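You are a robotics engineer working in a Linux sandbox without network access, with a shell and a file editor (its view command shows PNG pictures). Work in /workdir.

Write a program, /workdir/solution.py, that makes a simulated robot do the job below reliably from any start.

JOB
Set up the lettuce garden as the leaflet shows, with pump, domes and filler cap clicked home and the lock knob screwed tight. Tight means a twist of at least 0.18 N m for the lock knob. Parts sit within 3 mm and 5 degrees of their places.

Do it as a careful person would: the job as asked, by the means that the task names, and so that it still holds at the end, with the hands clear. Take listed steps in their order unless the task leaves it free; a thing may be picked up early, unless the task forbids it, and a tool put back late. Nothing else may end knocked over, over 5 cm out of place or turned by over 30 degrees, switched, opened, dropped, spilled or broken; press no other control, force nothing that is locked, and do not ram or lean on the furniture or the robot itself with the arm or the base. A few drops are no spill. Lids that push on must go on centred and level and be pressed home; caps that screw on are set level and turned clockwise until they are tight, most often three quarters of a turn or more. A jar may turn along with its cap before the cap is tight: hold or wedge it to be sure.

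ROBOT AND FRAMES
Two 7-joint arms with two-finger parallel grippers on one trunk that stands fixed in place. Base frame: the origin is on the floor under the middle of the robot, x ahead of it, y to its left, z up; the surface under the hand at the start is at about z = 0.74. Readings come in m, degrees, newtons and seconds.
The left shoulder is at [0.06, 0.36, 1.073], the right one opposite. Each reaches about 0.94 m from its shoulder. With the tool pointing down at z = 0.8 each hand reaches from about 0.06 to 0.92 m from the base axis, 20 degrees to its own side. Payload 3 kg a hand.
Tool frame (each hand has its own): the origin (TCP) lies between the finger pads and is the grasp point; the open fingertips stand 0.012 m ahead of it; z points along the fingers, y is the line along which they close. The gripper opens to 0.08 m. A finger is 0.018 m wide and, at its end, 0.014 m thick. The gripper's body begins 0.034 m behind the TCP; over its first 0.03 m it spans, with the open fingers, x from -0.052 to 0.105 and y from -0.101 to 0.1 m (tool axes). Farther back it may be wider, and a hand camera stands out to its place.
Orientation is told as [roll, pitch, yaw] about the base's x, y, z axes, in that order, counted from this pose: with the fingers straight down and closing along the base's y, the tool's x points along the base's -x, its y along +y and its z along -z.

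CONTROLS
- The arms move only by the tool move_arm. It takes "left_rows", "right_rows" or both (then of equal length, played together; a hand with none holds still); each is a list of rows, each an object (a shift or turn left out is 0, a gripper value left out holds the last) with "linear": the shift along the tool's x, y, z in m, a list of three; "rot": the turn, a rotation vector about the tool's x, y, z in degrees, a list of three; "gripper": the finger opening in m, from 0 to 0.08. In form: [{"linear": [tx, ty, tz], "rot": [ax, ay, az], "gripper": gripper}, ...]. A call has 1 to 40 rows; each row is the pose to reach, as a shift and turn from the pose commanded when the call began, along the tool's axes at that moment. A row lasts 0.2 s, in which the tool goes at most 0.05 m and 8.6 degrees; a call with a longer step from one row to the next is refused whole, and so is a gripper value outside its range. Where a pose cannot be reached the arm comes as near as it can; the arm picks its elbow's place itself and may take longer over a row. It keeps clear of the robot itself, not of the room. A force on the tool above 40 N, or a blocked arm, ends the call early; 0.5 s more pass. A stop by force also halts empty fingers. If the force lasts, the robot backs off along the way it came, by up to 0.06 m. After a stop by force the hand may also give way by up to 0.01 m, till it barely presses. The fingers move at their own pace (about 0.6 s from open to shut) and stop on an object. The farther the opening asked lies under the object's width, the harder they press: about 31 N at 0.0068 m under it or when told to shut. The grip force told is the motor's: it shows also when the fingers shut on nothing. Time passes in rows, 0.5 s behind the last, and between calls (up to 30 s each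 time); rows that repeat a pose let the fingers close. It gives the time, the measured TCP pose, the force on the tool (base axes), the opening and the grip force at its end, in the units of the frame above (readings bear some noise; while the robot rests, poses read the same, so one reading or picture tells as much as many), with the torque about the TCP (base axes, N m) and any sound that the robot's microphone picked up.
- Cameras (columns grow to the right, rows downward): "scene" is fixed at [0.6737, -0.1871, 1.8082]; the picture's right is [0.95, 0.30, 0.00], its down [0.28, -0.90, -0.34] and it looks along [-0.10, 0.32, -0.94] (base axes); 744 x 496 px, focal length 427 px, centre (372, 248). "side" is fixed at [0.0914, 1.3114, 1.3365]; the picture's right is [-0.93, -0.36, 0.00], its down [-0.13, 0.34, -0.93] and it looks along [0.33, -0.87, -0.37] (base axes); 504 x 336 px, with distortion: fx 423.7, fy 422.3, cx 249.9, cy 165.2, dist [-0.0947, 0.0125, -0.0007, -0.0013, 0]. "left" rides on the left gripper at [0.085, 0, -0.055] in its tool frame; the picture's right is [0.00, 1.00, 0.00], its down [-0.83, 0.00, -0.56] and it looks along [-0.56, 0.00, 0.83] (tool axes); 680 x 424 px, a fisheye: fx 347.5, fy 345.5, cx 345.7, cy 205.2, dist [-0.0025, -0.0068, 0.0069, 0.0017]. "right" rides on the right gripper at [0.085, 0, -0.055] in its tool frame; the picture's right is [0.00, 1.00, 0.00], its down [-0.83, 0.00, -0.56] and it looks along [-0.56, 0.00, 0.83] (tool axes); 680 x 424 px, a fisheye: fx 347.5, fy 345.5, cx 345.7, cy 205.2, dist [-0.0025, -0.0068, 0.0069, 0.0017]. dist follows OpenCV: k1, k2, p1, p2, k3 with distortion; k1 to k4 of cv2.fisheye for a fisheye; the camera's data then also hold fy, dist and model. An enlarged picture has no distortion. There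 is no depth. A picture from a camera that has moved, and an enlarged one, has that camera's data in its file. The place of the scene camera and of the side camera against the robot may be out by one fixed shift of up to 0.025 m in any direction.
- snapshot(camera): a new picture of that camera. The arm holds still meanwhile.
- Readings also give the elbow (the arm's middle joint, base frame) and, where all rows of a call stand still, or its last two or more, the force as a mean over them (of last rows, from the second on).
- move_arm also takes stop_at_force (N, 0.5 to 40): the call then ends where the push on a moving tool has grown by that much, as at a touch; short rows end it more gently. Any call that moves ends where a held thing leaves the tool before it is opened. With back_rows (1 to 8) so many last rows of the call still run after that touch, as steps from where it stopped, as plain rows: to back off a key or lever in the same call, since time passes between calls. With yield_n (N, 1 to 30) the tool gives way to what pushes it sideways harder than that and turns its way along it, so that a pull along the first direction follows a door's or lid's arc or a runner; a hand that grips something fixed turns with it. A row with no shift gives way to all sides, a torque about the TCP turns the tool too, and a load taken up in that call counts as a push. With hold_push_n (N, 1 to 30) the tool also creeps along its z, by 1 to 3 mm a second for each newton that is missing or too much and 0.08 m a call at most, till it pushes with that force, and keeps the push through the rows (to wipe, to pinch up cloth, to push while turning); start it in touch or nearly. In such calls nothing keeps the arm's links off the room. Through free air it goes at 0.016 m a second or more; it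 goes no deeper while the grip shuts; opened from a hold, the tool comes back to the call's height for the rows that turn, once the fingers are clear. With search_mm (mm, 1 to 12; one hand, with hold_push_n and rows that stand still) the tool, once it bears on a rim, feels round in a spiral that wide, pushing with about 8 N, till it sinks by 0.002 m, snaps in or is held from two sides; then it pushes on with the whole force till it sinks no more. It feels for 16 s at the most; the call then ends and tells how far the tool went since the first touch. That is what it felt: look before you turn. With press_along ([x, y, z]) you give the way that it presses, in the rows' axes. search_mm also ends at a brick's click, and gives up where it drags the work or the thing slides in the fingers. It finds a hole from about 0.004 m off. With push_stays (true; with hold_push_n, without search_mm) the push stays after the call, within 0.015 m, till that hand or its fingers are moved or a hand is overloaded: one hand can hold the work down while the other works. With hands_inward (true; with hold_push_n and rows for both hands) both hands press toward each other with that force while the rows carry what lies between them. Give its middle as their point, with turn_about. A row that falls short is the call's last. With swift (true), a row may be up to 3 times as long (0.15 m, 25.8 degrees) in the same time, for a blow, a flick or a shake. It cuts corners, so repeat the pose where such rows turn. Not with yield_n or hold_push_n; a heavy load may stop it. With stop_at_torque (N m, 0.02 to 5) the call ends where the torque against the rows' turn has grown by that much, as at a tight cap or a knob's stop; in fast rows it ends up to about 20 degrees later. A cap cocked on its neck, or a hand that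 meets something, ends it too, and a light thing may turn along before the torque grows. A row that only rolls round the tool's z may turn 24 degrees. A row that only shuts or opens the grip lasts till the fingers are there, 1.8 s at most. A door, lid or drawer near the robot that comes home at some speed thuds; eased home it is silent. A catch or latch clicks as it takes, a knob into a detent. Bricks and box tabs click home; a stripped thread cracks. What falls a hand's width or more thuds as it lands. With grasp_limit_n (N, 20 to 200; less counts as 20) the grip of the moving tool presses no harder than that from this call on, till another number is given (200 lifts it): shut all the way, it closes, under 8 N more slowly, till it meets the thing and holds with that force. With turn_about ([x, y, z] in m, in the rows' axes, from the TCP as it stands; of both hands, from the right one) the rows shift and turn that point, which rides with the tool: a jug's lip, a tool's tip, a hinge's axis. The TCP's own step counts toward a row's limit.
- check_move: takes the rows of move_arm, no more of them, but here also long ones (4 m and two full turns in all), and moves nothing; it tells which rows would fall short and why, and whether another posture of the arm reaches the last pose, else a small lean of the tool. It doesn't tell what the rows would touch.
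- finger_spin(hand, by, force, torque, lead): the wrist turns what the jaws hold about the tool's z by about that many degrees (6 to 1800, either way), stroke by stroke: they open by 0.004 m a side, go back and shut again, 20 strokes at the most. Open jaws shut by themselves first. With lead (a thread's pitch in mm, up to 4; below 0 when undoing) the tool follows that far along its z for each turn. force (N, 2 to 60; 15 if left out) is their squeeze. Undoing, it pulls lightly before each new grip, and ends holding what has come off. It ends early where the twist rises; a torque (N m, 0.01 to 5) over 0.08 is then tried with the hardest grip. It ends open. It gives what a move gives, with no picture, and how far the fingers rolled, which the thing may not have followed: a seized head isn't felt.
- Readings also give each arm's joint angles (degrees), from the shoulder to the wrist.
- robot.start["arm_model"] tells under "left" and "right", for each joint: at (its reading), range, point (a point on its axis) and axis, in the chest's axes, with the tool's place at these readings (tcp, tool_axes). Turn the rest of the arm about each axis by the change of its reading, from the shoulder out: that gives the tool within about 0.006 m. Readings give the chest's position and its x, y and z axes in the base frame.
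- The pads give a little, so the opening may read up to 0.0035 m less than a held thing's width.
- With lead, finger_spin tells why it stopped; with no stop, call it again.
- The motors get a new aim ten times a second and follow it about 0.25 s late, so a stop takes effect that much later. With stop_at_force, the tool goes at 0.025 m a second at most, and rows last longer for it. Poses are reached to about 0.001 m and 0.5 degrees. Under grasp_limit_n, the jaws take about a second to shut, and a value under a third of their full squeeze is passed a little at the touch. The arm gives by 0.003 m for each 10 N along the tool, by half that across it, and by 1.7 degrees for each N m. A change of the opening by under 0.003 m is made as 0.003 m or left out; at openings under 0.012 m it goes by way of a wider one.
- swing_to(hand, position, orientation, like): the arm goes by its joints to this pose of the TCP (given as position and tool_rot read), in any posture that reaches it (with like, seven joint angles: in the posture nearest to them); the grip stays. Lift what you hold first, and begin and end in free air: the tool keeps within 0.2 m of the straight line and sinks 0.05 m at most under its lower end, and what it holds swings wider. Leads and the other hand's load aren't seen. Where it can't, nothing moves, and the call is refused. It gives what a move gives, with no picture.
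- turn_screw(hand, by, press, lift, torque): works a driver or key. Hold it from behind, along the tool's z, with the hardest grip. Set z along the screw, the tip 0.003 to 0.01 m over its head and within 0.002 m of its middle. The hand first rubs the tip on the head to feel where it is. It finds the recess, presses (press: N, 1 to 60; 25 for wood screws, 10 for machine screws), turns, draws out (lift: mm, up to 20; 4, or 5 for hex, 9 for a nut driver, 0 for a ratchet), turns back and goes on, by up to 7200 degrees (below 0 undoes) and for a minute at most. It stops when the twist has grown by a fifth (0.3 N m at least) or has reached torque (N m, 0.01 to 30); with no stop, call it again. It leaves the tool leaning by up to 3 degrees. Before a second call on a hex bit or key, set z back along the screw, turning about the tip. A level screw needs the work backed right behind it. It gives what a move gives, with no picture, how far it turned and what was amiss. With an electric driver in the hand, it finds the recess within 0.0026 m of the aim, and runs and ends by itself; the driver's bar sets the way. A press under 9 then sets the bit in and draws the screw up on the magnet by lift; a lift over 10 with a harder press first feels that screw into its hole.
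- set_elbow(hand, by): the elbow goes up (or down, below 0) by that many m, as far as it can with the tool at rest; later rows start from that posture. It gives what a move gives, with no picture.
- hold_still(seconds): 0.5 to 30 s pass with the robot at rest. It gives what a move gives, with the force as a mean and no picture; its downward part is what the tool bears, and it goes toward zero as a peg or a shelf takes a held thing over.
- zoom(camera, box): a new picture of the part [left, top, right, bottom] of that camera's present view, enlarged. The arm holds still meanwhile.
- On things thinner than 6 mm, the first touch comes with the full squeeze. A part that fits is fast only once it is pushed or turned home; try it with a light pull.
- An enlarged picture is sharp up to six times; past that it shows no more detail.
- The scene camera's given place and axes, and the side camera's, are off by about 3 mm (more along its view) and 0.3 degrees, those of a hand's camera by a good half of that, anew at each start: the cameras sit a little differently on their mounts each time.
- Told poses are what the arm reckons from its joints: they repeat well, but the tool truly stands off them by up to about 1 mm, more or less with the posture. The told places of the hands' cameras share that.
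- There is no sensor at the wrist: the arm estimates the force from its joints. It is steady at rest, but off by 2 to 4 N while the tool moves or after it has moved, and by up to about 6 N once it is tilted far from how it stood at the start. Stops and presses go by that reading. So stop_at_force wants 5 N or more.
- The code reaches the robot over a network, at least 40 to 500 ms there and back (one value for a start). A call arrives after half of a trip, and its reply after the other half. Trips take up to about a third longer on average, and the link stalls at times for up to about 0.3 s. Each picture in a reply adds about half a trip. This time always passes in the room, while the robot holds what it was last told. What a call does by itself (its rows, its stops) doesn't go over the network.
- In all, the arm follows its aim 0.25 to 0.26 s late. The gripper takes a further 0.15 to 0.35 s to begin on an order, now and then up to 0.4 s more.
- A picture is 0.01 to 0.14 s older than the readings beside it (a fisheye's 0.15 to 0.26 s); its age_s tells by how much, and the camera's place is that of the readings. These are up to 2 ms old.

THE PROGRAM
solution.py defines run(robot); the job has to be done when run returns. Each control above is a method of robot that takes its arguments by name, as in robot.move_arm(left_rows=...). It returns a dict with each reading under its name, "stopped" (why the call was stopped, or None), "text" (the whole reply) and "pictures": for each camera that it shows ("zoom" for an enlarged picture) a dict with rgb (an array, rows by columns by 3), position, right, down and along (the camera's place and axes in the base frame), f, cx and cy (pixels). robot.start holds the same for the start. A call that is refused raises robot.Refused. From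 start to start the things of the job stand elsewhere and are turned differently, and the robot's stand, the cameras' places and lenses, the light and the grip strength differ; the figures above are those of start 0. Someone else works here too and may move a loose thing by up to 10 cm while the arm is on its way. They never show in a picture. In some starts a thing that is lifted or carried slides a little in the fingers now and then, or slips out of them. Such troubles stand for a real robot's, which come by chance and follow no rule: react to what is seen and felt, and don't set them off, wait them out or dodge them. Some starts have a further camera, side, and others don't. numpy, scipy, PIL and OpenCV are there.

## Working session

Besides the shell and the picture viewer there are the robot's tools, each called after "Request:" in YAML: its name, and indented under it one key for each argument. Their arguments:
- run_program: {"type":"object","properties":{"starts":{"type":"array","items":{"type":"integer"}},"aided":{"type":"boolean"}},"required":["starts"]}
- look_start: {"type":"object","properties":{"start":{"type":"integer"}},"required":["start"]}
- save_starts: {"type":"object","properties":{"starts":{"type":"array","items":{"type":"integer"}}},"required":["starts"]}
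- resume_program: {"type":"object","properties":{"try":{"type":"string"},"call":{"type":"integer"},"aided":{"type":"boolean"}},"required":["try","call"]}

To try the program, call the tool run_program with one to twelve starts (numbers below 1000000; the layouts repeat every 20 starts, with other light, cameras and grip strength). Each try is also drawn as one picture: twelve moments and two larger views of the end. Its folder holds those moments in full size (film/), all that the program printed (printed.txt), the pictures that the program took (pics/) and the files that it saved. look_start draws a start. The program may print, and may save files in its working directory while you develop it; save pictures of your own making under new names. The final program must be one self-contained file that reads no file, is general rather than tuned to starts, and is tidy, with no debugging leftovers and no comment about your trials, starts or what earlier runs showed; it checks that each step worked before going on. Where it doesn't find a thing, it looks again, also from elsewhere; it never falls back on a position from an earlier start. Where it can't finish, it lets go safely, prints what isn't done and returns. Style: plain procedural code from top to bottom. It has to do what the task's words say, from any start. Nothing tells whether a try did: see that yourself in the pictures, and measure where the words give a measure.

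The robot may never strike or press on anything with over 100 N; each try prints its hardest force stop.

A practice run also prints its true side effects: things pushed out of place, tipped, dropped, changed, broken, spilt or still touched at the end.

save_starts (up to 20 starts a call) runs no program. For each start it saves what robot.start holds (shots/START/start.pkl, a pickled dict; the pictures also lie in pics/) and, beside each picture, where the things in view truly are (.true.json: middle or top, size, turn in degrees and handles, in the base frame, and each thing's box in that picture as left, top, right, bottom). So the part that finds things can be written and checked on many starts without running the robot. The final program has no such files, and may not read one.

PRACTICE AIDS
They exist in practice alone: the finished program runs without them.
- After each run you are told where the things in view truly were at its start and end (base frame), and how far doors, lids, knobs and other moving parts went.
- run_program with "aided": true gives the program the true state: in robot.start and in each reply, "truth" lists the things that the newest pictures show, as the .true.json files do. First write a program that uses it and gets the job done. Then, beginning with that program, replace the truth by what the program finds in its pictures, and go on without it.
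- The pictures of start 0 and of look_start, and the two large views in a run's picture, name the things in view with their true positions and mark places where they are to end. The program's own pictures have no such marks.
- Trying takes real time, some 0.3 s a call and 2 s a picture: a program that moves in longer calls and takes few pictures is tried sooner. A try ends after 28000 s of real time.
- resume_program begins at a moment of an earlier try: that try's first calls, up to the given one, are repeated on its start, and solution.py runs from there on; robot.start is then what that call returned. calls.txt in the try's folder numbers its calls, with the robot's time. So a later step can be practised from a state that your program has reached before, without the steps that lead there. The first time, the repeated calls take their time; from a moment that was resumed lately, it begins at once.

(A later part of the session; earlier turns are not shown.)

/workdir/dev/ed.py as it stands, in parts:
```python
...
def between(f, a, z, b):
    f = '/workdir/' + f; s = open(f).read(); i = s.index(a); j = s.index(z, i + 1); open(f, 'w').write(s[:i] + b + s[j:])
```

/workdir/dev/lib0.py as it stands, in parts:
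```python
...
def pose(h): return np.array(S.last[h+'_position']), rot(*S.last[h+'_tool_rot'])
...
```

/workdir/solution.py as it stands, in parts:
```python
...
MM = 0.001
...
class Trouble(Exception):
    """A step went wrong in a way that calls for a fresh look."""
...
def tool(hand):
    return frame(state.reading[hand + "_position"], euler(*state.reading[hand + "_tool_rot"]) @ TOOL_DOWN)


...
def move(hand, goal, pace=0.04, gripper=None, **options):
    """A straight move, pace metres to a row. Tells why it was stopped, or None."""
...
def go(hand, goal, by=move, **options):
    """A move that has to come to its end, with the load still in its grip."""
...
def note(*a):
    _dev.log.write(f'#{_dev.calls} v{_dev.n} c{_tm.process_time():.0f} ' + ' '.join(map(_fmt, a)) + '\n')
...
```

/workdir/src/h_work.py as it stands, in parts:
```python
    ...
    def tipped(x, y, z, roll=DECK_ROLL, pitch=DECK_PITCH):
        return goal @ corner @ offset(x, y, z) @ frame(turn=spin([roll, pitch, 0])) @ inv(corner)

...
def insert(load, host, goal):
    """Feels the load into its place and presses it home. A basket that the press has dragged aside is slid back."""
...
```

```bash
cd /workdir && ls && ls src dev && wc -l src/*.py && cat dev/ed.py && cat dev/final.sh && cat dev/mk.sh
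```

```text
__pycache__
dev
pics
runs
shots
solution.py
src
start0
dev:
cal1.py
cal2.py
cal3.pkl
cal3.py
cal4.py
cal5.py
dv.py
ed.py
ends.py
final.sh
final_029.py
g_work_old.py
holdstat.py
hook.py
lib0.py
m_aided.py
m_deck.py
m_probe.py
m_run.py
m_survey.py
m_torque.py
mk.sh
mont.py
probe.sh
rep.py
src_013
src_019
src_020
src_022
src_025
src_029
t_all.sh
t_cham.py
t_guide.py
t_ho.py
t_hold.py
t_host.py
t_hunt.py
t_insp.py
t_pin.py
t_pin2.py
t_plan.py
t_post.py
t_post2.py
t_post3.py
t_stock.py
t_stock2.py
trace.py
vis.py

src:
a_geom.py
b_parts.py
c_fit.py
d_arm.py
e_find.py
f_plan.py
g_look.py
h_work.py
   90 src/a_geom.py
  156 src/b_parts.py
  166 src/c_fit.py
  168 src/d_arm.py
  215 src/e_find.py
  100 src/f_plan.py
  155 src/g_look.py
  435 src/h_work.py
 1485 total
def sub(f, a, b):
    f = '/workdir/' + f; s = open(f).read(); assert s.count(a) == 1, (s.count(a), a); open(f, 'w').write(s.replace(a, b))
def between(f, a, z, b):
    f = '/workdir/' + f; s = open(f).read(); i = s.index(a); j = s.index(z, i + 1); open(f, 'w').write(s[:i] + b + s[j:])
#!/bin/bash
cd /workdir; cat src/[a-z]_*.py | grep -vE '^\s*note\(' > ${1:-solution.py}; python -m py_compile ${1:-solution.py} && wc -l ${1:-solution.py}; awk 'length>120{print FILENAME": "FNR": "length}' ${1:-solution.py}
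#!/bin/bash
cd /workdir; cat src/[a-z]_*.py dev/hook.py "$@" > solution.py; python -m py_compile solution.py && wc -l solution.py
```

```bash
cd /workdir && cat src/h_work.py
```

```text
# ---------------------------------------------------------------- handling

def look_at(hand, kind, pose):
    return look(hand, carry(pose, HULLS[kind]), 0.01)


def standing_leeway(kind, shift, tilt):
    return [shift, shift, shift, tilt, tilt, 1 if LOOKS[kind].period else 0.01]


def square_up(view, pose, others):
    """The post looks much the same at neighbouring yaws, so each of them is fitted in turn."""
    starts = [home_in(view, SHAPES["post"], pose @ offset(yaw=yaw), 1.2 * MM, np.eye(3), pose[:3, 3], 0, others)
              for yaw in range(-21, 22, 3)]
    return best(fit([view], SHAPES["post"], start, [1, 1, 1, 0.05, 0.05, 0.7], others, FINE) for start in starts)


def pick(thing, way):
    """Looks at a part from above and again from between the fingers, grips it and lifts it off."""
    hand, kind, how = way.hand, thing.kind, HANDLING[thing.kind]

    def grip(height):
        return raised(grip_pose(kind, thing.pose, way.yaw, way.lean), height)

    park(HANDS[hand == "left"])
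    travel(hand, grip(0.12 if kind in LARGE else 0.065))
    views = [look_at(hand, kind, thing.pose)]
    found = sighting(views[0], kind, thing.pose, 2.5 * MM, hiding(thing))
    if kind == "post":
        found = square_up(views[0], found.pose, hiding(thing) + holder(kind, found.pose))
    note("sight", kind, found.quality, (found.pose - thing.pose)[:3, 3] / MM, err(kind, found.pose))
    confirm(thing, found)
    thing.pose, thing.sure = found.pose, False
    go(hand, grip(0.04), pace=0.02, gripper=how.width + GAPE)
    go(hand, grip(0.006), pace=0.005, stop_at_force=8)
    views.append(look_at(hand, kind, thing.pose))
    others = hiding(thing) + holder(kind, thing.pose)
    found = fit(views, SHAPES[kind], thing.pose, standing_leeway(kind, 1.5, 0.05), others)
    close = fit(views[1:], SHAPES[kind], found.pose, standing_leeway(kind, 0.3, 0.05), others, FINE)
    note("again", kind, close.quality, found.quality, (found.pose - thing.pose)[:3, 3] / MM, (close.pose - found.pose)[:3, 3] / MM, err(kind, found.pose))
    confirm(thing, close)
    thing.pose = found.pose
    move(hand, grip(0), pace=0.002, stop_at_force=6)
    astray = carry(inv(tool(hand)), grip(0)[:3, 3])
    set_fingers(hand, 0, grasp_limit_n=how.squeeze)
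    hold = frame(astray * [1, 0, 1]) @ inv(grip_pose(kind, np.eye(4), way.yaw, way.lean))
    load = NS(thing=thing, hand=hand, hold=hold, opening=how.width - MM, turn=way.turn, origin=thing.pose, misses=0)
    note("gripped", kind, opening(hand), astray / MM)
    if norm(astray) > 4 * MM or not is_held(load):
        raise Trouble(f"the {kind} was not gripped")
    state.load, thing.sure, unladen = load, True, borne(hand)
    if not LOOKS[kind].foot:
        state.vacant.append(middle_of(kind, thing.pose) - UP * (FLOORS.get(kind, TRAY) - TRAY))
    go(hand, raised(tool(hand), (LOOKS[kind].foot + 12) * MM), pace=0.012)
    if kind == "post" and borne(hand) > unladen + 5:
        go(hand, grip(0), pace=0.004)
        state.load, thing.sure = None, False
        raise Trouble("the post stuck in its holder")


def measure_hold(load):
    """Measures how the load lies in the fingers, where it may have slid or swung."""
    kind, how = load.thing.kind, HANDLING[load.thing.kind]
    view = look_at(load.hand, kind, tool(load.hand) @ load.hold)
    shape = SHAPES[kind]
    twist = 2 if kind == "pump" else 0.3 if how.flat else 0.01
    lever = norm(HULLS[kind] - how.grip, axis=1).max()
    roll, tilt = (0.01, 0.01) if kind == "knob" else (0.3, np.degrees(2 * MM / lever))
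    kept = fit([view], shape, view.tool @ load.hold, [0.3, 0.3, 0.3, roll, tilt / 5, twist], (), FINE, view.tool)
    starts = [home_in(view, shape, view.tool @ frame([0, 0, 0.003], spin([0, 3 * k * tilt, 0])) @ load.hold, 2 * MM,
                      view.tool[:3, [0, 2, 1]].T, view.tool[:3, 3], tilt) for k in range(-2, 3)]
    slid = best(fit([view], shape, start, [1, 0.3, 1, roll, tilt, twist], (), FINE, view.tool) for start in starts)
    found = slid if slid.quality > kept.quality + 0.12 else kept
    note("hold", "SLID" if found is slid else "kept", kind, kept.quality, slid.quality, (change := inv(view.tool) @ found.pose @ inv(load.hold))[:3, 3] / MM, Rotation.from_matrix(change[:3, :3]).as_rotvec(degrees=True), err(kind, found.pose))
    if not is_held(load):
        raise Trouble(f"the {kind} has left the fingers")
    load.hold = inv(view.tool) @ found.pose
    return found.quality


def nominal(thing):
    """The pose of a part of the garden, level and at the height that its seat gives it."""
    height = TABLE if thing.kind == "base" else nominal(thing.host)[2, 3] + thing.seat[2, 3]
    return upright([*thing.pose[:2, 3], height], heading(thing.pose[:, 0]))


def pin_down(hand, base):
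    """Measures the bare base from three sides. A fit may take one edge of its rim for the other, so both are tried."""
    views, leeway = views_of(hand, base), [2, 2, 0.15, 0.03, 0.03, 1]
    found = sighting(views[0], "base", nominal(base), 2 * MM, hiding(base))
    found = fit(views, SHAPES["base"], found.pose, leeway, hiding(base))
    for _ in range(2):
        starts = [found.pose @ offset(x, y) for x in (-RIM, 0, RIM) for y in (-RIM, 0, RIM)]
        found = best(fit(views, SHAPES["base"], start, leeway, hiding(base), FINE) for start in starts)
    note("pinned", "base", found.quality, (found.pose - nominal(base))[:3, 3] / MM, err("base", found.pose))
    confirm(base, found)
    relocate(base, found.pose)


def measure_host(load, host, point):
    """Measures the part that is to take the load, most closely round a point. The deck is a guide to the base."""
    kind, shape, deck = host.kind, SHAPES[host.kind], the("deck")
    radii = [0.035] if kind not in LARGE else [0.11] if load.thing is deck else [0.11, 0.035]
    views = [look(load.hand, point, radius) for radius in radii]
    held = [(SHAPES[load.thing.kind], tool(load.hand) @ load.hold)]
    if kind == "base" and in_garden(deck):
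        found = sighting(views[0], "deck", nominal(deck), 2 * MM, hiding(deck, load.thing) + held)
        note("guide", "deck", found.quality, (found.pose - nominal(deck))[:3, 3] / MM, err("deck", found.pose))
        confirm(deck, found)
        relocate(deck, found.pose)
    others = hiding(host, load.thing) + held
    pose, tilt = (host.pose, 1.5) if kind == "hood" else (nominal(host), 0.3 if kind == "post" else 0.03)
    leeway = [2, 2, 0.15, tilt, tilt, 1 if LOOKS[kind].period else 0.01]
    found = fit(views, shape, pose, leeway, others, FINE if landmark().kind == "base" else WIDE, frame(point))
    if kind != "base":
        start = home_in(views[0], shape, pose, 2 * MM, np.eye(3), point, kind in LARGE, others)
        other = fit(views, shape, start, leeway, others, WIDE, frame(point))
        found = other if other.quality > found.quality + 0.1 else found
    note("host", kind, found.quality, (found.pose - nominal(host))[:3, 3] / MM, angle_between(found.pose[:3, 2], UP), err(kind, found.pose))
    confirm(host, found)
    relocate(host, found.pose)


def line_up(load, host, seat):
    """Hovers by the place, measures the load and its host, and gives the tool pose that seats the load."""
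    kind, how = load.thing.kind, HANDLING[load.thing.kind]

    def seated():
        place = host.pose @ seat @ offset(yaw=load.turn)
        return upright(place[:3, 3], heading(place[:, 0])) @ inv(load.hold)

    hover = raised(seated(), how.entry + 0.025)
    if how.peek:
        x, y, height = np.array(how.peek) * MM
        shifts = [(host.pose @ seat)[:3, 3] - carry(seated(), [x, side * y, 0.03]) for side in (1, -1)]
        asides = [frame(shift * [1, 1, 0] + UP * height) @ seated() for shift in shifts]
        hover = within_reach(load.hand, min(asides, key=lambda pose: overreach(load.hand, pose)))
    park(HANDS[load.hand == "left"])
    travel(load.hand, hover)
    if measure_hold(load) < 0.3:
        raise Trouble(f"the {kind} lies askew in the fingers")
    measure_host(load, host, (host.pose @ seat)[:3, 3] + UP * how.entry * (kind != "hood"))
    return seated()


def press(hand, force, shift=(0, 0, 0), **options):
    down, aside = (np.array([-UP, shift]) @ tool(hand)[:3, :3]).tolist()
    command("move_arm", **{hand + "_rows": [{"linear": aside}] * 8}, hold_push_n=force, press_along=down, **options)


def tip_in(load, goal):
    """Lowers the deck into the tank by one corner and levels it against the end wall, then against the side wall."""
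    hand, corner = load.hand, load.hold @ frame(SHAPES["deck"][0].high * MM) @ offset(z=-6)

    def tipped(x, y, z, roll=DECK_ROLL, pitch=DECK_PITCH):
        return goal @ corner @ offset(x, y, z) @ frame(turn=spin([roll, pitch, 0])) @ inv(corner)

    go(hand, tipped(-2, -2.5, 20), pace=0.02)
    go(hand, tipped(-2, -2.5, 9), pace=0.004, stop_at_force=8)
    move(hand, tipped(-2, -2.5, 1.5), pace=0.0015, stop_at_force=6)
    note("tipped", (tool(hand) - tipped(-2, -2.5, 1.5))[:3, 3] / MM)
    if tool(hand)[2, 3] > tipped(-2, -2.5, 4)[2, 3]:
        raise Trouble("the deck caught on the rim")
    go(hand, tipped(1.5, -2.5, 1.5), pace=0.001)
    move(hand, tipped(1.2, -2.5, 1.5, pitch=0), pace=0.001, stop_at_force=15)
    note("edged", (tool(hand) - tipped(1.2, -2.5, 1.5, pitch=0))[:3, 3] / MM)
    go(hand, tipped(0.8, 2, 1.5, pitch=0), pace=0.001)
    move(hand, tipped(0.8, 1.4, 0.5, roll=0, pitch=0), pace=0.001, stop_at_force=15)
    note("levelled", (tool(hand) - tipped(0.8, 1.4, 0.5, 0, 0))[:3, 3] / MM)
    press(hand, HANDLING["deck"].push)
    measure_hold(load)
    lying = tool(hand) @ load.hold
    note("lying", (lying - goal @ load.hold)[:3, 3] / MM, angle_between(lying[:3, 2], UP))
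    if angle_between(lying[:3, 2], UP) > 1.5 or abs((lying - goal @ load.hold)[2, 3]) > 2.5 * MM:
        raise Trouble("the deck did not come to rest on its seat")


def insert(load, host, goal):
    """Feels the load into its place and presses it home. A basket that the press has dragged aside is slid back."""
    hand, kind, how = load.hand, load.thing.kind, HANDLING[load.thing.kind]

    def left():
        return tool(hand)[2, 3] - goal[2, 3]

    go(hand, raised(goal, how.entry + 0.015), pace=0.02)
    go(hand, raised(goal, how.entry + 0.003), pace=0.004, stop_at_force=8)
    state.heard = ""
    stopped = move(hand, raised(goal, max(how.entry - 0.006, how.short)), pace=0.0015, stop_at_force=6)
    note("entry", kind, "STOPPED" if stopped else "", (tool(hand) - goal)[:3, 3] / MM)
    if stopped and is_held(load) and left() > how.entry - 0.0015 and kind not in ("dome", "knob"):
        press(hand, max(how.push, 8), search_mm=4)
        note("search", kind, (tool(hand) - goal)[:3, 3] / MM)
        shift = frame((tool(hand) - goal)[:3, 3] * [1, 1, 0])
        goal = shift @ goal
        relocate(host, shift @ host.pose)
    if left() > how.short + 0.002 and how.entry > 0.012:
        move(hand, raised(goal, how.short + 0.001), pace=0.003, stop_at_force=8)
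        note("slide", kind, "STOPPED" if state.reading["stopped"] else "", (tool(hand) - goal)[:3, 3] / MM)
    for force in (how.push, 30) if how.clicks else (how.push,):
        if force and is_held(load) and left() < how.short + max(how.entry / 2, 0.01):
            press(hand, force)
            note("press", kind, force, (tool(hand) - goal)[:3, 3] / MM, state.heard)
        if "snap" in state.heard:
            break
    if how.clicks and "snap" not in state.heard:
        raise Trouble(f"the {kind} did not click home")
    if not how.clicks and not -6 * MM < left() - how.short < max(how.slack, how.entry / 6):
        raise Trouble(f"the {kind} did not come to rest on its seat")
    if kind == "dome":
        press(hand, 5, shift=(goal - tool(hand))[:3, 3] * [1, 1, 0])
        note("centred", kind, (tool(hand) - goal)[:3, 3] / MM)


def screw_down(hand):
    """Turns the knob until a fresh grip gets it no farther; one that binds early is taken off again."""
    start, rolled, stops = tool(hand), 0, 0
    for _ in range(8):
        reply = command("finger_spin", hand=hand, by=1440, force=20, torque=KNOB_TWIST, lead=1.0)
        rolled += reply["fingers rolled"]
        stops = stops + 1 if "twist" in (reply["stopped"] or "") else 0
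        note("spin", rolled, tool(hand)[:3, 3], reply["stopped"])
        if stops > 1 and reply["fingers rolled"] < 45:
            break
        if tool(hand)[2, 3] > start[2, 3] + MM:
            set_fingers(hand, HANDLING["knob"].width + GAPE)
            move(hand, raised(start, -KNOB_TRAVEL * MM / 2), pace=0.002, stop_at_force=6)
    else:
        raise Impasse("the knob did not come tight")
    if rolled < 1400:
        command("finger_spin", hand=hand, by=-rolled - 400, force=30, lead=-1.0)
        raise Trouble("the knob bound before it was down")


def settled(views, thing):
    """The best fit to a part in or above its place, and whether it stands proud of its seat."""
    kind, shape, others, fits = thing.kind, SHAPES[thing.kind], hiding(thing), []
    leeway = standing_leeway(kind, 1, 1.5 if kind in LARGE else 0.2)
    for height in np.arange(0, min(HANDLING[kind].entry, 0.02), 0.004):
        pose = raised(thing.pose, height)
        for start in (pose, home_in(views[-1], shape, pose, 1.2 * MM, np.eye(3), pose[:3, 3], kind in LARGE, others)):
            found = fit(views, shape, start, leeway, others)
            found.proud = (middle_of(kind, found.pose) - middle_of(kind, thing.pose))[2] > HANDLING[kind].slack
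            fits.append(found)
    return max(fits, key=lambda each: each.quality - 0.1 * each.proud)


def inspect(hand, thing):
    """Draws the hand away from a part that it has let go, and checks that the part has gone all the way down."""
    kind, bar = thing.kind, 0.45 if thing.kind in LARGE else 0.2
    views = [look_at(hand, kind, thing.pose)]
    go(hand, raised(tool(hand), 0.06), pace=0.02)
    found = settled([*views, look_at(hand, kind, thing.pose)], thing)
    note("placed", kind, found.quality, (found.pose - thing.pose)[:3, 3] / MM, angle_between(found.pose[:3, 2], UP), found.proud, err(kind, thing.pose))
    if found.proud or found.quality < bar + 0.05:
        found = settled(views_of(hand, thing), thing)
        note("REPLACED", kind, found.quality, (found.pose - thing.pose)[:3, 3] / MM, angle_between(found.pose[:3, 2], UP), found.proud, err(kind, thing.pose))
    if found.proud or found.quality < bar:
        thing.host, thing.pose, thing.sure = None, found.pose, found.quality >= bar
        raise Trouble(f"the {kind} does not sit in its place")
    if kind in LARGE:
        relocate(thing, found.pose)


def place(load, host, seat):
    """Seats the load and lets it go. A click or the knob's twist shows that it is home, or else a look."""
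    hand, thing, kind = load.hand, load.thing, load.thing.kind
    goal = line_up(load, host, seat)
    if kind == "deck":
        tip_in(load, goal)
    else:
        insert(load, host, goal)
    if kind == "knob":
        screw_down(hand)
    else:
        set_fingers(hand, HANDLING[kind].width + GAPE / 2)
    state.load, thing.host, thing.seat = None, host, seat
    thing.pose = host.pose @ seat @ frame(turn=spin([HOOD_SAG * (kind == "hood"), 0, 0]))
    if HANDLING[kind].clicks or kind == "knob":
        go(hand, raised(tool(hand), 0.06), pace=0.02)
    else:
        inspect(hand, thing)
    return thing


def put_down(load, spot):
    """Stands the load on the table or in its holder, and lets it go."""
    hand, kind = load.hand, load.thing.kind
    park(HANDS[hand == "left"])
    travel(hand, raised(spot @ inv(load.hold), 0.02 + LOOKS[kind].foot * MM))
    measure_hold(load)
    goal = upright(spot[:3, 3], heading(spot[:, 0])) @ inv(load.hold)
    go(hand, raised(goal, 0.01 + LOOKS[kind].foot * MM), pace=0.01)
    move(hand, raised(goal, -0.005), pace=0.002, stop_at_force=6)
    if LOOKS[kind].foot and tool(hand)[2, 3] > goal[2, 3] + 0.005:
        press(hand, 8, search_mm=4)
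    set_fingers(hand, HANDLING[kind].width + GAPE)
    state.load, load.thing.pose = None, spot
    go(hand, raised(tool(hand), 0.05), pace=0.02)


def fetch(thing, way):
    note("way", thing.kind, way)
    if way.hand not in state.mount:
        calibrate(way.hand)
    if landmark().kind == "base":
        pin_down(way.hand, landmark())
    pick(thing, way)


def pass_on(thing, goal):
    """Stands a part on a vacant spot from which it gets to its place in one more move, or else in two."""
    spots = [upright(spot) for spot in sorted(state.vacant, key=lambda each: abs(each[1] - goal[1, 3]))
             if not any(covers(other, spot, LOOKS[thing.kind].radius + 5) for other in state.things)]
    handy = [spot for spot in spots if best_way(thing, spot, goal)]
    onward = (spot for spot in spots if any(best_way(thing, spot, other, PASSING_LEANS) for other in handy))
    for spot in chain(handy, onward):
        way = best_way(thing, thing.pose, spot, PASSING_LEANS)
        if way:
            fetch(thing, way)
            return put_down(state.load, spot @ offset(yaw=way.turn))
    raise Impasse(f"the hands cannot bring the {thing.kind} to its place")


def take(kind, goal):
    """Picks up the part of this kind that is easiest to bring to the goal pose."""
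    loose = [thing for thing in state.things if thing.kind == kind and not in_garden(thing)]
    loose = [thing for thing in loose if apart(thing.pose, goal) < 0.01] or loose
    for _ in range(3):
        ways = [(thing, way) for thing in loose for way in [best_way(thing, thing.pose, goal)] if way]
        if ways:
            return fetch(*min(ways, key=lambda each: each[1].effort))
        pass_on(min(loose, key=lambda thing: apart(thing.pose, goal)), goal)
    raise Trouble(f"no hand reaches both the {kind} and its place")


# ---------------------------------------------------------------- the job

def lower_back(load):
    """Lowers a load that has slipped and hangs by its tip to where it stood, until it touches."""
    hand, gripped = load.hand, load.origin @ inv(load.hold)
    if apart(tool(hand), gripped) > 3 * MM:
        load.opening, load.hold = opening(hand), frame([0, 0, DANGLE]) @ load.hold
        travel(hand, raised(gripped, DANGLE + (LOOKS[load.thing.kind].foot + 12) * MM))
    move(hand, gripped, pace=0.004, stop_at_force=5)


def back_off():
    """Draws the hands up and away from the work, and notes a load that has been lost."""
    load = state.load
    if load and not is_held(load):
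        if opening(load.hand) > 1.5 * MM and state.reading[load.hand + "_grip_force"] > 10:
            lower_back(load)
        lost = tool(load.hand) @ load.hold
        load.thing.pose = upright([*lost[:2, 3], FLOORS.get(load.thing.kind, TRAY)], heading(lost[:, 0]))
        load.thing.sure, state.load = False, None
    for hand in HANDS:
        if not carrying(hand):
            set_fingers(hand, min(0.08, opening(hand) + GAPE))
        if tool(hand)[2, 3] < PARKING[hand][2] - 0.01:
            move(hand, raised(tool(hand), 0.07), pace=0.008, stop_at_force=20)


def recover():
    back_off()
    if state.load:
        state.load.misses += 1
        if state.load.misses > 2 or landmark().kind == "base":
            put_down(state.load, state.load.origin)
    for thing in state.things:
        if not thing.sure:
            seek(thing)
            break


def install(kind, host, seat):
    """Brings a part of this kind into its seat on the host, with a fresh look after whatever goes wrong."""
    for attempt in range(ATTEMPTS):
        try:
            if attempt:
                recover()
            if lacking():
                survey()
            if not state.load:
                take(kind, raised(host.pose @ seat, HANDLING[kind].short))
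            thing = place(state.load, host, seat)
            state.done.append(kind)
            return thing
        except Trouble as trouble:
            print(f"At the {kind}: {trouble}.")
            note("TROUBLE", kind, trouble)
    raise Impasse(f"the {kind} could not be set in its place")


def assemble():
    base = the("base")
    install("pump", base, offset(z=5))
    deck = install("deck", base, offset(z=85))
    install("cap", deck, offset(*CAP_HOLE, -7))
    install("gauge", deck, offset(*GAUGE_HOLE, -55))
    baskets = [install("basket", deck, offset(*hole, -40)) for hole in BASKET_HOLES]
    for basket in baskets:
        install("plug", basket, offset(z=4))
    for basket in baskets:
        install("dome", basket, offset(z=52))
    post = install("post", base, offset(*SOCKET, 25))
    hood = install("hood", post, offset(z=200))
    install("knob", hood, offset(z=19 + KNOB_TRAVEL))


def leave():
    """Puts back what is still held and takes both hands clear."""
    back_off()
    if state.load:
        put_down(state.load, state.load.origin)
    for hand in HANDS:
        park(hand)


def run(robot):
    state.robot, state.reading = robot, robot.start
    try:
        for hand in HANDS:
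            park(hand)
        survey()
        assemble()
        print("The lettuce garden is set up.")
    except (Trouble, Impasse) as trouble:
        undone = [kind for kind in HANDLING if state.done.count(kind) < COUNTS.get(kind, 1)]
        print(f"Stopped: {trouble}. Not done: {', '.join(undone)}.")
    try:
        leave()
    except Trouble as trouble:
        print(f"The hands could not be taken clear: {trouble}.")
```

```bash
cd /workdir && for f in runs/0[2-4]*/log.txt; do grep -H "tipped\|edged\|levelled" $f | sed 's#runs/##; s#/log.txt##' ; done | tail -150; cat src/d_arm.py
```

```text
025_start77:#104 v26 c65 tipped None [-0.28  0.03 -0.5 ]
025_start77:#106 v26 c65 levelled None [ 1.34 -0.79  0.88]
025_start82:#104 v26 c65 tipped None [ 0.28 -0.22 -0.05]
025_start82:#106 v26 c65 levelled None [0.3956, -0.0991, 0.7526]
025_start85:#104 v26 c60 tipped stopped in row 7 (left hand): the force on the tool changed by as much as was asked; the commanded pose now lies on the row's line, as far along as the tool got [ 0.8  -0.64  4.45]
025_start85:#152 v36 c65 tipped None [ 0.61 -0.84  3.56]
025_start85:#200 v46 c70 tipped None [ 0.54  0.31 -0.08]
025_start85:#202 v46 c70 levelled stopped in row 4 (left hand): the force on the tool changed by as much as was asked; the commanded pose now lies on the row's line, as far along as the tool got [ 1.25 -0.45  7.95]
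025_start85:#253 v57 c76 tipped None [ 0.21 -0.25  0.55]
025_start85:#255 v57 c76 levelled stopped in row 12 (left hand): the force on the tool changed by as much as was asked; the commanded pose now lies on the row's line, as far along as the tool got [-0.15 -0.17  0.99]
025_start87:#104 v26 c61 tipped None [-0.47 -0.34 -0.62]
025_start87:#106 v26 c61 levelled None [0.25 0.34 0.67]
025_start88:#104 v26 c58 tipped None [-0.12 -0.06 -0.24]
025_start88:#106 v26 c58 levelled None [-0.33  0.01  0.58]
025_start89:#104 v26 c59 tipped None [-0.4   1.   -0.25]
025_start89:#106 v26 c59 levelled None [0.4706, -0.0325, 0.9573]
026_start77:#143 v34 c60 tipped None [ 0.22 -0.43  0.14]
026_start77:#145 v34 c60 levelled None [1.46 0.4  3.33]
026_start77:#196 v45 c66 tipped None [-0.4  -0.17  0.2 ]
026_start77:#198 v45 c66 levelled None [-0.87 -0.07  3.72]
026_start77:#249 v56 c72 tipped None [-0.2   0.3  -0.29]
026_start77:#251 v56 c72 levelled None [ 0.39 -0.33  0.63]
026_start86:#143 v34 c63 tipped None [ 0.26 -0.14  0.08]
026_start86:#145 v34 c63 levelled None [ 0.45 -0.3   0.61]
026_start90:#179 v41 c70 tipped None [ 0.61 -0.24  0.08]
026_start90:#181 v41 c70 levelled None [ 0.23 -0.75  0.35]
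026_start91:#143 v34 c54 tipped None [ 0.1  -0.43 -0.45]
026_start91:#145 v34 c54 levelled None [-0.17 -0.24  0.78]
026_start92:#143 v34 c66 tipped None [-0.36 -0.07  0.74]
026_start92:#145 v34 c66 levelled None [0.53 0.03 0.42]
026_start93:#175 v41 c75 tipped None [ 0.19 -0.15  0.27]
026_start93:#177 v41 c75 levelled None [-0.29 -0.59  0.23]
027_start77:#104 v26 c55 tipped [-0.39 -0.49  0.22]
027_start77:#106 v26 c55 edged [-0.11  0.82 -0.48]
027_start77:#108 v26 c55 levelled [ 0.09 -0.9   0.41]
027_start85:#157 v38 c55 tipped [-0.68  0.99  0.15]
027_start85:#159 v38 c55 edged [-0.17  0.22  0.25]
027_start85:#161 v38 c55 levelled [ 0.37 -0.66  0.46]
027_start94:#104 v26 c48 tipped [-0.16  0.29  0.05]
027_start94:#106 v26 c48 edged [0.25 0.28 0.54]
027_start94:#108 v26 c48 levelled [ 0.13 -0.53  0.4 ]
027_start95:#104 v26 c49 tipped [0.25 0.15 0.11]
027_start95:#106 v26 c49 edged [-0.91 -0.17  0.13]
027_start95:#108 v26 c49 levelled [-0.07  0.16  1.26]
027_start96:#104 v26 c58 tipped [ 0.06  0.42 -0.26]
027_start96:#106 v26 c58 edged [0.52 0.1  0.15]
027_start96:#108 v26 c58 levelled [-0.42 -0.53  0.37]
027_start97:#104 v26 c54 tipped [0.16 0.08 0.2 ]
027_start97:#106 v26 c54 edged [-0.01  0.65 -0.59]
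027_start97:#108 v26 c54 levelled [ 0.19 -0.49  0.76]
028_start100:#138 v32 c54 tipped [-0.98 -0.46  0.32]
028_start100:#140 v32 c54 edged [0.1  0.09 0.21]
028_start100:#142 v32 c54 levelled [-0.03  0.21  0.38]
028_start101:#138 v32 c52 tipped [ 0.45 -0.25  0.52]
028_start101:#140 v32 c52 edged [-0.63 -0.11  0.62]
028_start101:#142 v32 c52 levelled [ 0.25 -0.87  1.17]
028_start102:#138 v32 c55 tipped [0.14 0.15 0.18]
028_start102:#140 v32 c55 edged [-0.89 -0.85 -0.72]
028_start102:#142 v32 c55 levelled [0.4154, 0.3368, 0.7335]
028_start103:#138 v32 c57 tipped [-0.1   0.03  0.12]
028_start103:#140 v32 c57 edged [ 0.38 -0.24 -0.08]
028_start103:#142 v32 c57 levelled [0.32 0.09 0.36]
028_start98:#138 v32 c53 tipped [-0.41 -0.06  0.23]
028_start98:#140 v32 c53 edged [-0.23 -0.78  0.43]
028_start98:#142 v32 c53 levelled [-0.    0.5   1.09]
028_start99:#138 v32 c55 tipped [-0.29 -0.06 -0.68]
028_start99:#140 v32 c55 edged [-0.06 -0.02 -0.08]
028_start99:#142 v32 c55 levelled [ 0.09 -0.16  1.51]
031_start111:#138 v32 c41 tipped [-0.37 -0.04 -0.33]
031_start111:#140 v32 c41 edged [0.29 0.49 0.07]
031_start111:#142 v32 c41 levelled [ 0.3  -0.51  0.18]
038_start111:#138 v32 c46 tipped [ 0.15 -0.23 -0.39]
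038_start111:#140 v32 c46 edged [ 0.41  0.63 -0.59]
038_start111:#142 v32 c46 levelled [-0.52 -0.37  0.43]
038_start116:#138 v32 c49 tipped [ 0.27 -0.31 -0.7 ]
038_start116:#140 v32 c49 edged [ 0.02 -0.22  0.51]
038_start116:#142 v32 c49 levelled [ 0.07 -0.16  0.41]
038_start119:#138 v32 c46 tipped [ 0.15 -0.12 -0.27]
038_start119:#140 v32 c46 edged [ 0.06 -0.38  0.03]
038_start119:#142 v32 c46 levelled [0.32 0.16 0.68]
038_start120:#207 v47 c61 tipped [ 0.26  0.2  -0.03]
038_start120:#209 v47 c61 edged [0.35 1.24 0.08]
038_start120:#211 v47 c61 levelled [0.8375, -0.837, 1.1661]
038_start121:#138 v32 c50 tipped [0.21 0.27 0.36]
038_start121:#140 v32 c50 edged [-0.6  -0.07 -0.14]
038_start121:#142 v32 c50 levelled [-0.03 -0.4   0.99]
038_start122:#138 v32 c48 tipped [ 0.39 -0.06  0.28]
038_start122:#140 v32 c48 edged [-0.44  0.03  0.05]
038_start122:#142 v32 c48 levelled [0.775, 0.6287, 0.7908]
042_start111:#138 v32 c56 tipped [ 0.51 -0.36  2.32]
042_start111:#140 v32 c56 edged [0.78 0.03 3.52]
042_start111:#184 v40 c60 tipped [ 0.25 -0.71  0.46]
042_start111:#186 v40 c60 edged [-0.5   0.25  0.07]
042_start111:#188 v40 c60 levelled [ 0.17 -0.16  0.63]
042_start116:#174 v39 c63 tipped [ 0.26  1.21 -0.44]
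042_start116:#176 v39 c63 edged [0.3  0.1  0.36]
042_start116:#178 v39 c63 levelled [-0.35 -0.26  0.2 ]
042_start119:#138 v32 c57 tipped [-0.32  0.08  0.1 ]
042_start119:#140 v32 c57 edged [-0.01  0.29  0.02]
042_start119:#142 v32 c57 levelled [0.471, 0.2018, 0.753]
042_start121:#138 v32 c56 tipped [-0.24 -0.1   0.09]
042_start121:#140 v32 c56 edged [-0.35 -0.25 -0.1 ]
042_start121:#142 v32 c56 levelled [ 0.22 -0.17  1.15]
042_start122:#138 v32 c57 tipped [ 0.06 -0.27  0.31]
042_start122:#140 v32 c57 edged [-0.99  0.02  0.3 ]
042_start122:#142 v32 c57 levelled [ 0.12 -0.2   0.06]
042_start123:#138 v32 c60 tipped [-0.56 -0.69  0.  ]
042_start123:#140 v32 c60 edged [-0.4   0.31 -0.39]
042_start123:#142 v32 c60 levelled [0.16 0.13 0.16]

# ---------------------------------------------------------------- arms

CAMERA = frame([0.085, 0, -0.055], spin([0, -34.2, 0]) @ spin([0, 0, 90]))
WRIST_MIDDLE = {"left": -45.0, "right": 45.0}
WRIST_PLAY = 148.0
ARM_SPAN = 0.703
ARM_LINKS = np.array([0.3266, 0.3928])
WRIST_OFFSET = 0.088
WRIST = np.array([0, 0, -0.207])


def command(name, **arguments):
    try:
        state.reading = getattr(state.robot, name)(**arguments)
    except state.robot.Refused as refusal:
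        raise Trouble(f"the robot refused a call: {refusal}") from None
    state.heard += " ".join(text for text in state.reading["text"].splitlines() if text.startswith("heard"))
    return state.reading


def tool(hand):
    return frame(state.reading[hand + "_position"], euler(*state.reading[hand + "_tool_rot"]) @ TOOL_DOWN)


def opening(hand):
    return state.reading[hand + "_grip_width"]


def borne(hand):
    """The downward force on the tool."""
    return -state.reading[hand + "_wrist_force"][2]


def pointing_down(position, yaw, pitch=0.0):
    return frame(position, euler(0, pitch, yaw) @ TOOL_DOWN)


def shoulder(hand):
    start = state.robot.start
    return np.array(start["chest position"]) + start["arm_model"][hand]["point"][0]


def bearing(hand, position):
    return heading(position - shoulder(hand))


def wrist_angles(hand, pose):
    """Roll, pitch and yaw of a tool pose, with the yaw unwound into the wrist's range."""
    angles = Rotation.from_matrix(pose[:3, :3] @ TOOL_DOWN).as_euler("xyz", degrees=True)
    middle = bearing(hand, pose[:3, 3]) + WRIST_MIDDLE[hand]
    angles[2] = middle + wrapped(angles[2] - middle)
    return angles


def overreach(hand, pose):
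    """How far the wrist would lie beyond the arm's comfortable span."""
    wrist = carry(pose, WRIST) - shoulder(hand)
    axial = wrist @ pose[:3, 2]
    return np.hypot(axial, norm(wrist - axial * pose[:3, 2]) - WRIST_OFFSET) - ARM_SPAN


def reachable(hand, pose):
    twist = wrist_angles(hand, pose)[2] - bearing(hand, pose[:3, 3]) - WRIST_MIDDLE[hand]
    return overreach(hand, pose) <= 0 and abs(twist) <= WRIST_PLAY


def within_reach(hand, pose):
    """The pose, drawn toward the shoulder as far as is needed to reach it."""
    inward = unit((shoulder(hand) - pose[:3, 3]) * [1, 1, 0])
    while overreach(hand, pose) > 0:
        pose = frame(pose[:3, 3] + inward * 0.004, pose[:3, :3])
    return pose


def row(start, pose):
    step = inv(start) @ pose
    return {"linear": step[:3, 3].tolist(), "rot": Rotation.from_matrix(step[:3, :3]).as_rotvec(degrees=True).tolist()}


def course(hand, start, goal, pace):
    """Poses on the straight way between two poses, eased at both ends, with the wrist turning the way it can go."""
    here, there = wrist_angles(hand, start), wrist_angles(hand, goal)
    shift, turn = goal[:3, 3] - start[:3, 3], there - here
    count = int(np.ceil(max(norm(shift) / pace, norm(turn) / 7.5, 1)))
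    weights = np.r_[0.4, np.ones(count), 0.4] if count > 1 else np.ones(1)
    return [frame(start[:3, 3] + shift * share, euler(*(here + turn * share)) @ TOOL_DOWN)
            for share in np.cumsum(weights) / weights.sum()]


def move(hand, goal, pace=0.04, gripper=None, **options):
    """A straight move, pace metres to a row. Tells why it was stopped, or None."""
    for _ in range(4):
        start = tool(hand)
        poses = course(hand, start, goal, pace)
        poses, rest = (poses, []) if len(poses) <= 24 else (poses[:22], poses[22:])
        rows = [row(start, pose) for pose in poses]
        if gripper is not None:
            rows[0]["gripper"] = gripper
        stopped = command("move_arm", **{hand + "_rows": rows}, **options)["stopped"]
        if stopped or not rest:
            return stopped


def arm_angles(hand, pose):
    """With the elbow straight up: the arm's bearing and the slopes of its two links, in radians."""
    wrist = carry(pose, WRIST) - shoulder(hand)
    out, up = norm(wrist[:2]) - WRIST_OFFSET, wrist[2]
    span = min(np.hypot(out, up), ARM_SPAN)
    bends = np.arccos((ARM_LINKS ** 2 + span ** 2 - ARM_LINKS[::-1] ** 2) / (2 * ARM_LINKS * span))
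    return np.r_[np.arctan2(wrist[1], wrist[0]), np.arctan2(up, out) + bends * [1, -1]]


def arc(hand, start, goal):
    """Poses on the way that a swing takes."""
    ends = [np.r_[arm_angles(hand, pose), wrist_angles(hand, pose)] for pose in (start, goal)]
    for ahead, *slopes, roll, pitch, yaw in np.linspace(*ends, 20):
        out, up = ARM_LINKS @ np.cos(slopes) + WRIST_OFFSET, ARM_LINKS @ np.sin(slopes)
        wrist = shoulder(hand) + [out * np.cos(ahead), out * np.sin(ahead), up]
        yield frame(wrist, euler(roll, pitch, yaw) @ TOOL_DOWN) @ frame(-WRIST)


def swing(hand, goal):
    """Goes by the joints, so that the elbow stays upright and clear of what stands beside the robot."""
    ahead, upper, fore = np.degrees(arm_angles(hand, goal))
    roll, pitch, yaw = wrist_angles(hand, goal)
    side = np.sign(WRIST_MIDDLE[hand])
    like = np.array([side * ahead, 75.4 - upper, 0, 26.7 + upper - fore, 0, 77.9 + fore, side * (ahead - yaw)])
    try:
        return command("swing_to", hand=hand, position=goal[:3, 3].tolist(), like=like.tolist(),
                       orientation=np.array([roll, pitch, wrapped(yaw)]).tolist())["stopped"]
    except Trouble:
        note("swing refused")
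        return move(hand, goal)


def set_fingers(hand, width, **options):
    return command("move_arm", **{hand + "_rows": [{"gripper": width}]}, **options)


def look(hand, points, margin):
    """An enlarged picture from the hand's camera that shows the points and a margin round them."""
    command("hold_still", seconds=0.5)
    lens = state.robot.start["pictures"][hand]
    height, width = lens["rgb"].shape[:2]
    seen = carry(inv(tool(hand) @ CAMERA), np.atleast_2d(points))
    off_axis = np.arctan2(norm(seen[:, :2], axis=1), seen[:, 2])[:, None]
    pixels = [lens["cx"], lens["cy"]] + unit(seen[:, :2]) * off_axis * lens["f"]
    spread = np.arctan(margin / norm(seen, axis=1))[:, None] * lens["f"]
    low, high = (pixels - spread).min(0), (pixels + spread).max(0)
    half = np.clip((high - low).max() / 2, 45, height / 2)
    centre = np.clip((low + high) / 2, half, [width - half, height - half])
    box = [int(edge) for edge in np.r_[centre - half, centre + half]]
    picture = state.robot.zoom(camera=hand, box=box)["pictures"]["zoom"]
    axes = Rotation.from_matrix(np.array([picture["right"], picture["down"], picture["along"]]).T).as_matrix()
    pose = frame(tool(hand)[:3, 3], axes @ CAMERA[:3, :3].T)
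    state.pictures += 1
    return NS(number=state.pictures, tool=pose, camera=pose @ state.mount.get(hand, CAMERA), opening=opening(hand),
              aim=np.atleast_2d(points).mean(0), radius=margin, rgb=picture["rgb"], f=picture["f"],
              centre=np.array([picture["cx"], picture["cy"]]))


def viewpoint(hand, point, distance, yaw, pitch=0.0):
    """The tool pose from which the camera sees a point clear of the fingers."""
    turn = euler(0, pitch, yaw) @ TOOL_DOWN
    sight = turn @ np.array([-0.4, 0, 0.917])
    return within_reach(hand, frame(point - sight * distance - turn @ CAMERA[:3, 3], turn))
```

```bash
cd /workdir && python - <<'E'
import sys; sys.path.insert(0,'dev')
from ed import *
between('src/h_work.py', '''    go(hand, tipped(-2, -2.5, 20), pace=0.02)
''', '''    go(hand, tipped(0.8, 2, 1.5, pitch=0), pace=0.001)
''', '''    def sink(pose, **options):
        move(hand, pose, **options)
        note("tipped", (tool(hand) - pose)[:3, 3] / MM)
        if tool(hand)[2, 3] > pose[2, 3] + 1.8 * MM:
            raise Trouble("the deck caught on the rim")

    go(hand, tipped(-2, -2.5, 20), pace=0.02)
    go(hand, tipped(-2, -2.5, 9), pace=0.004, stop_at_force=8)
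    sink(tipped(-2, -2.5, 1.5), pace=0.0015, stop_at_force=6)
    go(hand, tipped(1.5, -2.5, 1.5), pace=0.001)
    sink(tipped(1.2, -2.5, 1.5, pitch=0), pace=0.001, stop_at_force=15)
''')
E
dev/final.sh && grep -c 'note(' solution.py; cp solution.py dev/final_043.py; rm -rf dev/src_043; cp -r src dev/src_043; md5sum solution.py; diff dev/final_029.py solution.py; cat dev/ends.py
```

```text
1463 solution.py
0
5c6b579c35451e7ff1d375d94611fa8b  solution.py
1187,1189c1187,1189
< def press(hand, force, **options):
<     downward = (tool(hand)[:3, :3].T @ -UP).tolist()
<     command("move_arm", **{hand + "_rows": [{}] * 8}, hold_push_n=force, press_along=downward, **options)
---
> def press(hand, force, shift=(0, 0, 0), **options):
>     down, aside = (np.array([-UP, shift]) @ tool(hand)[:3, :3]).tolist()
>     command("move_arm", **{hand + "_rows": [{"linear": aside}] * 8}, hold_push_n=force, press_along=down, **options)
1198a1199,1203
>     def sink(pose, **options):
>         move(hand, pose, **options)
>         if tool(hand)[2, 3] > pose[2, 3] + 1.8 * MM:
>             raise Trouble("the deck caught on the rim")
> 
1201,1203c1206
<     move(hand, tipped(-2, -2.5, 1.5), pace=0.0015, stop_at_force=6)
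<     if tool(hand)[2, 3] > tipped(-2, -2.5, 4)[2, 3]:
<         raise Trouble("the deck caught on the rim")
---
>     sink(tipped(-2, -2.5, 1.5), pace=0.0015, stop_at_force=6)
1205c1208
<     move(hand, tipped(1.2, -2.5, 1.5, pitch=0), pace=0.001, stop_at_force=15)
---
>     sink(tipped(1.2, -2.5, 1.5, pitch=0), pace=0.001, stop_at_force=15)
1216c1219
<     """Feels the load into its place and presses it home."""
---
>     """Feels the load into its place and presses it home. A basket that the press has dragged aside is slid back."""
1241a1245,1246
>     if kind == "dome":
>         press(hand, 5, shift=(goal - tool(hand))[:3, 3] * [1, 1, 0])
"""sheet of the garden in the last film frame of each try"""
import sys, glob, cv2, numpy as np
ims = []
for d in sys.argv[1:]:
    fs = sorted(glob.glob(d + '/film/*.png')); a = cv2.imread(fs[-1]); b = a.astype(np.float32)
    g = ((b[..., 1] > 1.25 * b[..., 2]) & (b[..., 1] > 1.25 * b[..., 0]) & (b[..., 1] > 40)).astype(np.float32)
    s = cv2.GaussianBlur(g, (0, 0), a.shape[0] / 25); y, x = np.unravel_index(s.argmax(), s.shape); k = a.shape[0] // 4
    c = cv2.resize(cv2.getRectSubPix(a, (2 * k, 2 * k), (float(x), float(y))), (420, 420), interpolation=cv2.INTER_CUBIC)
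    cv2.putText(c, d.split('start')[-1], (4, 22), 0, .7, (0, 0, 255), 2, cv2.LINE_AA); ims.append(c)
while len(ims) % 3: ims.append(ims[0] * 0)
cv2.imwrite('/tmp/m.png', np.vstack([np.hstack(ims[i:i + 3]) for i in range(0, len(ims), 3)]))
```

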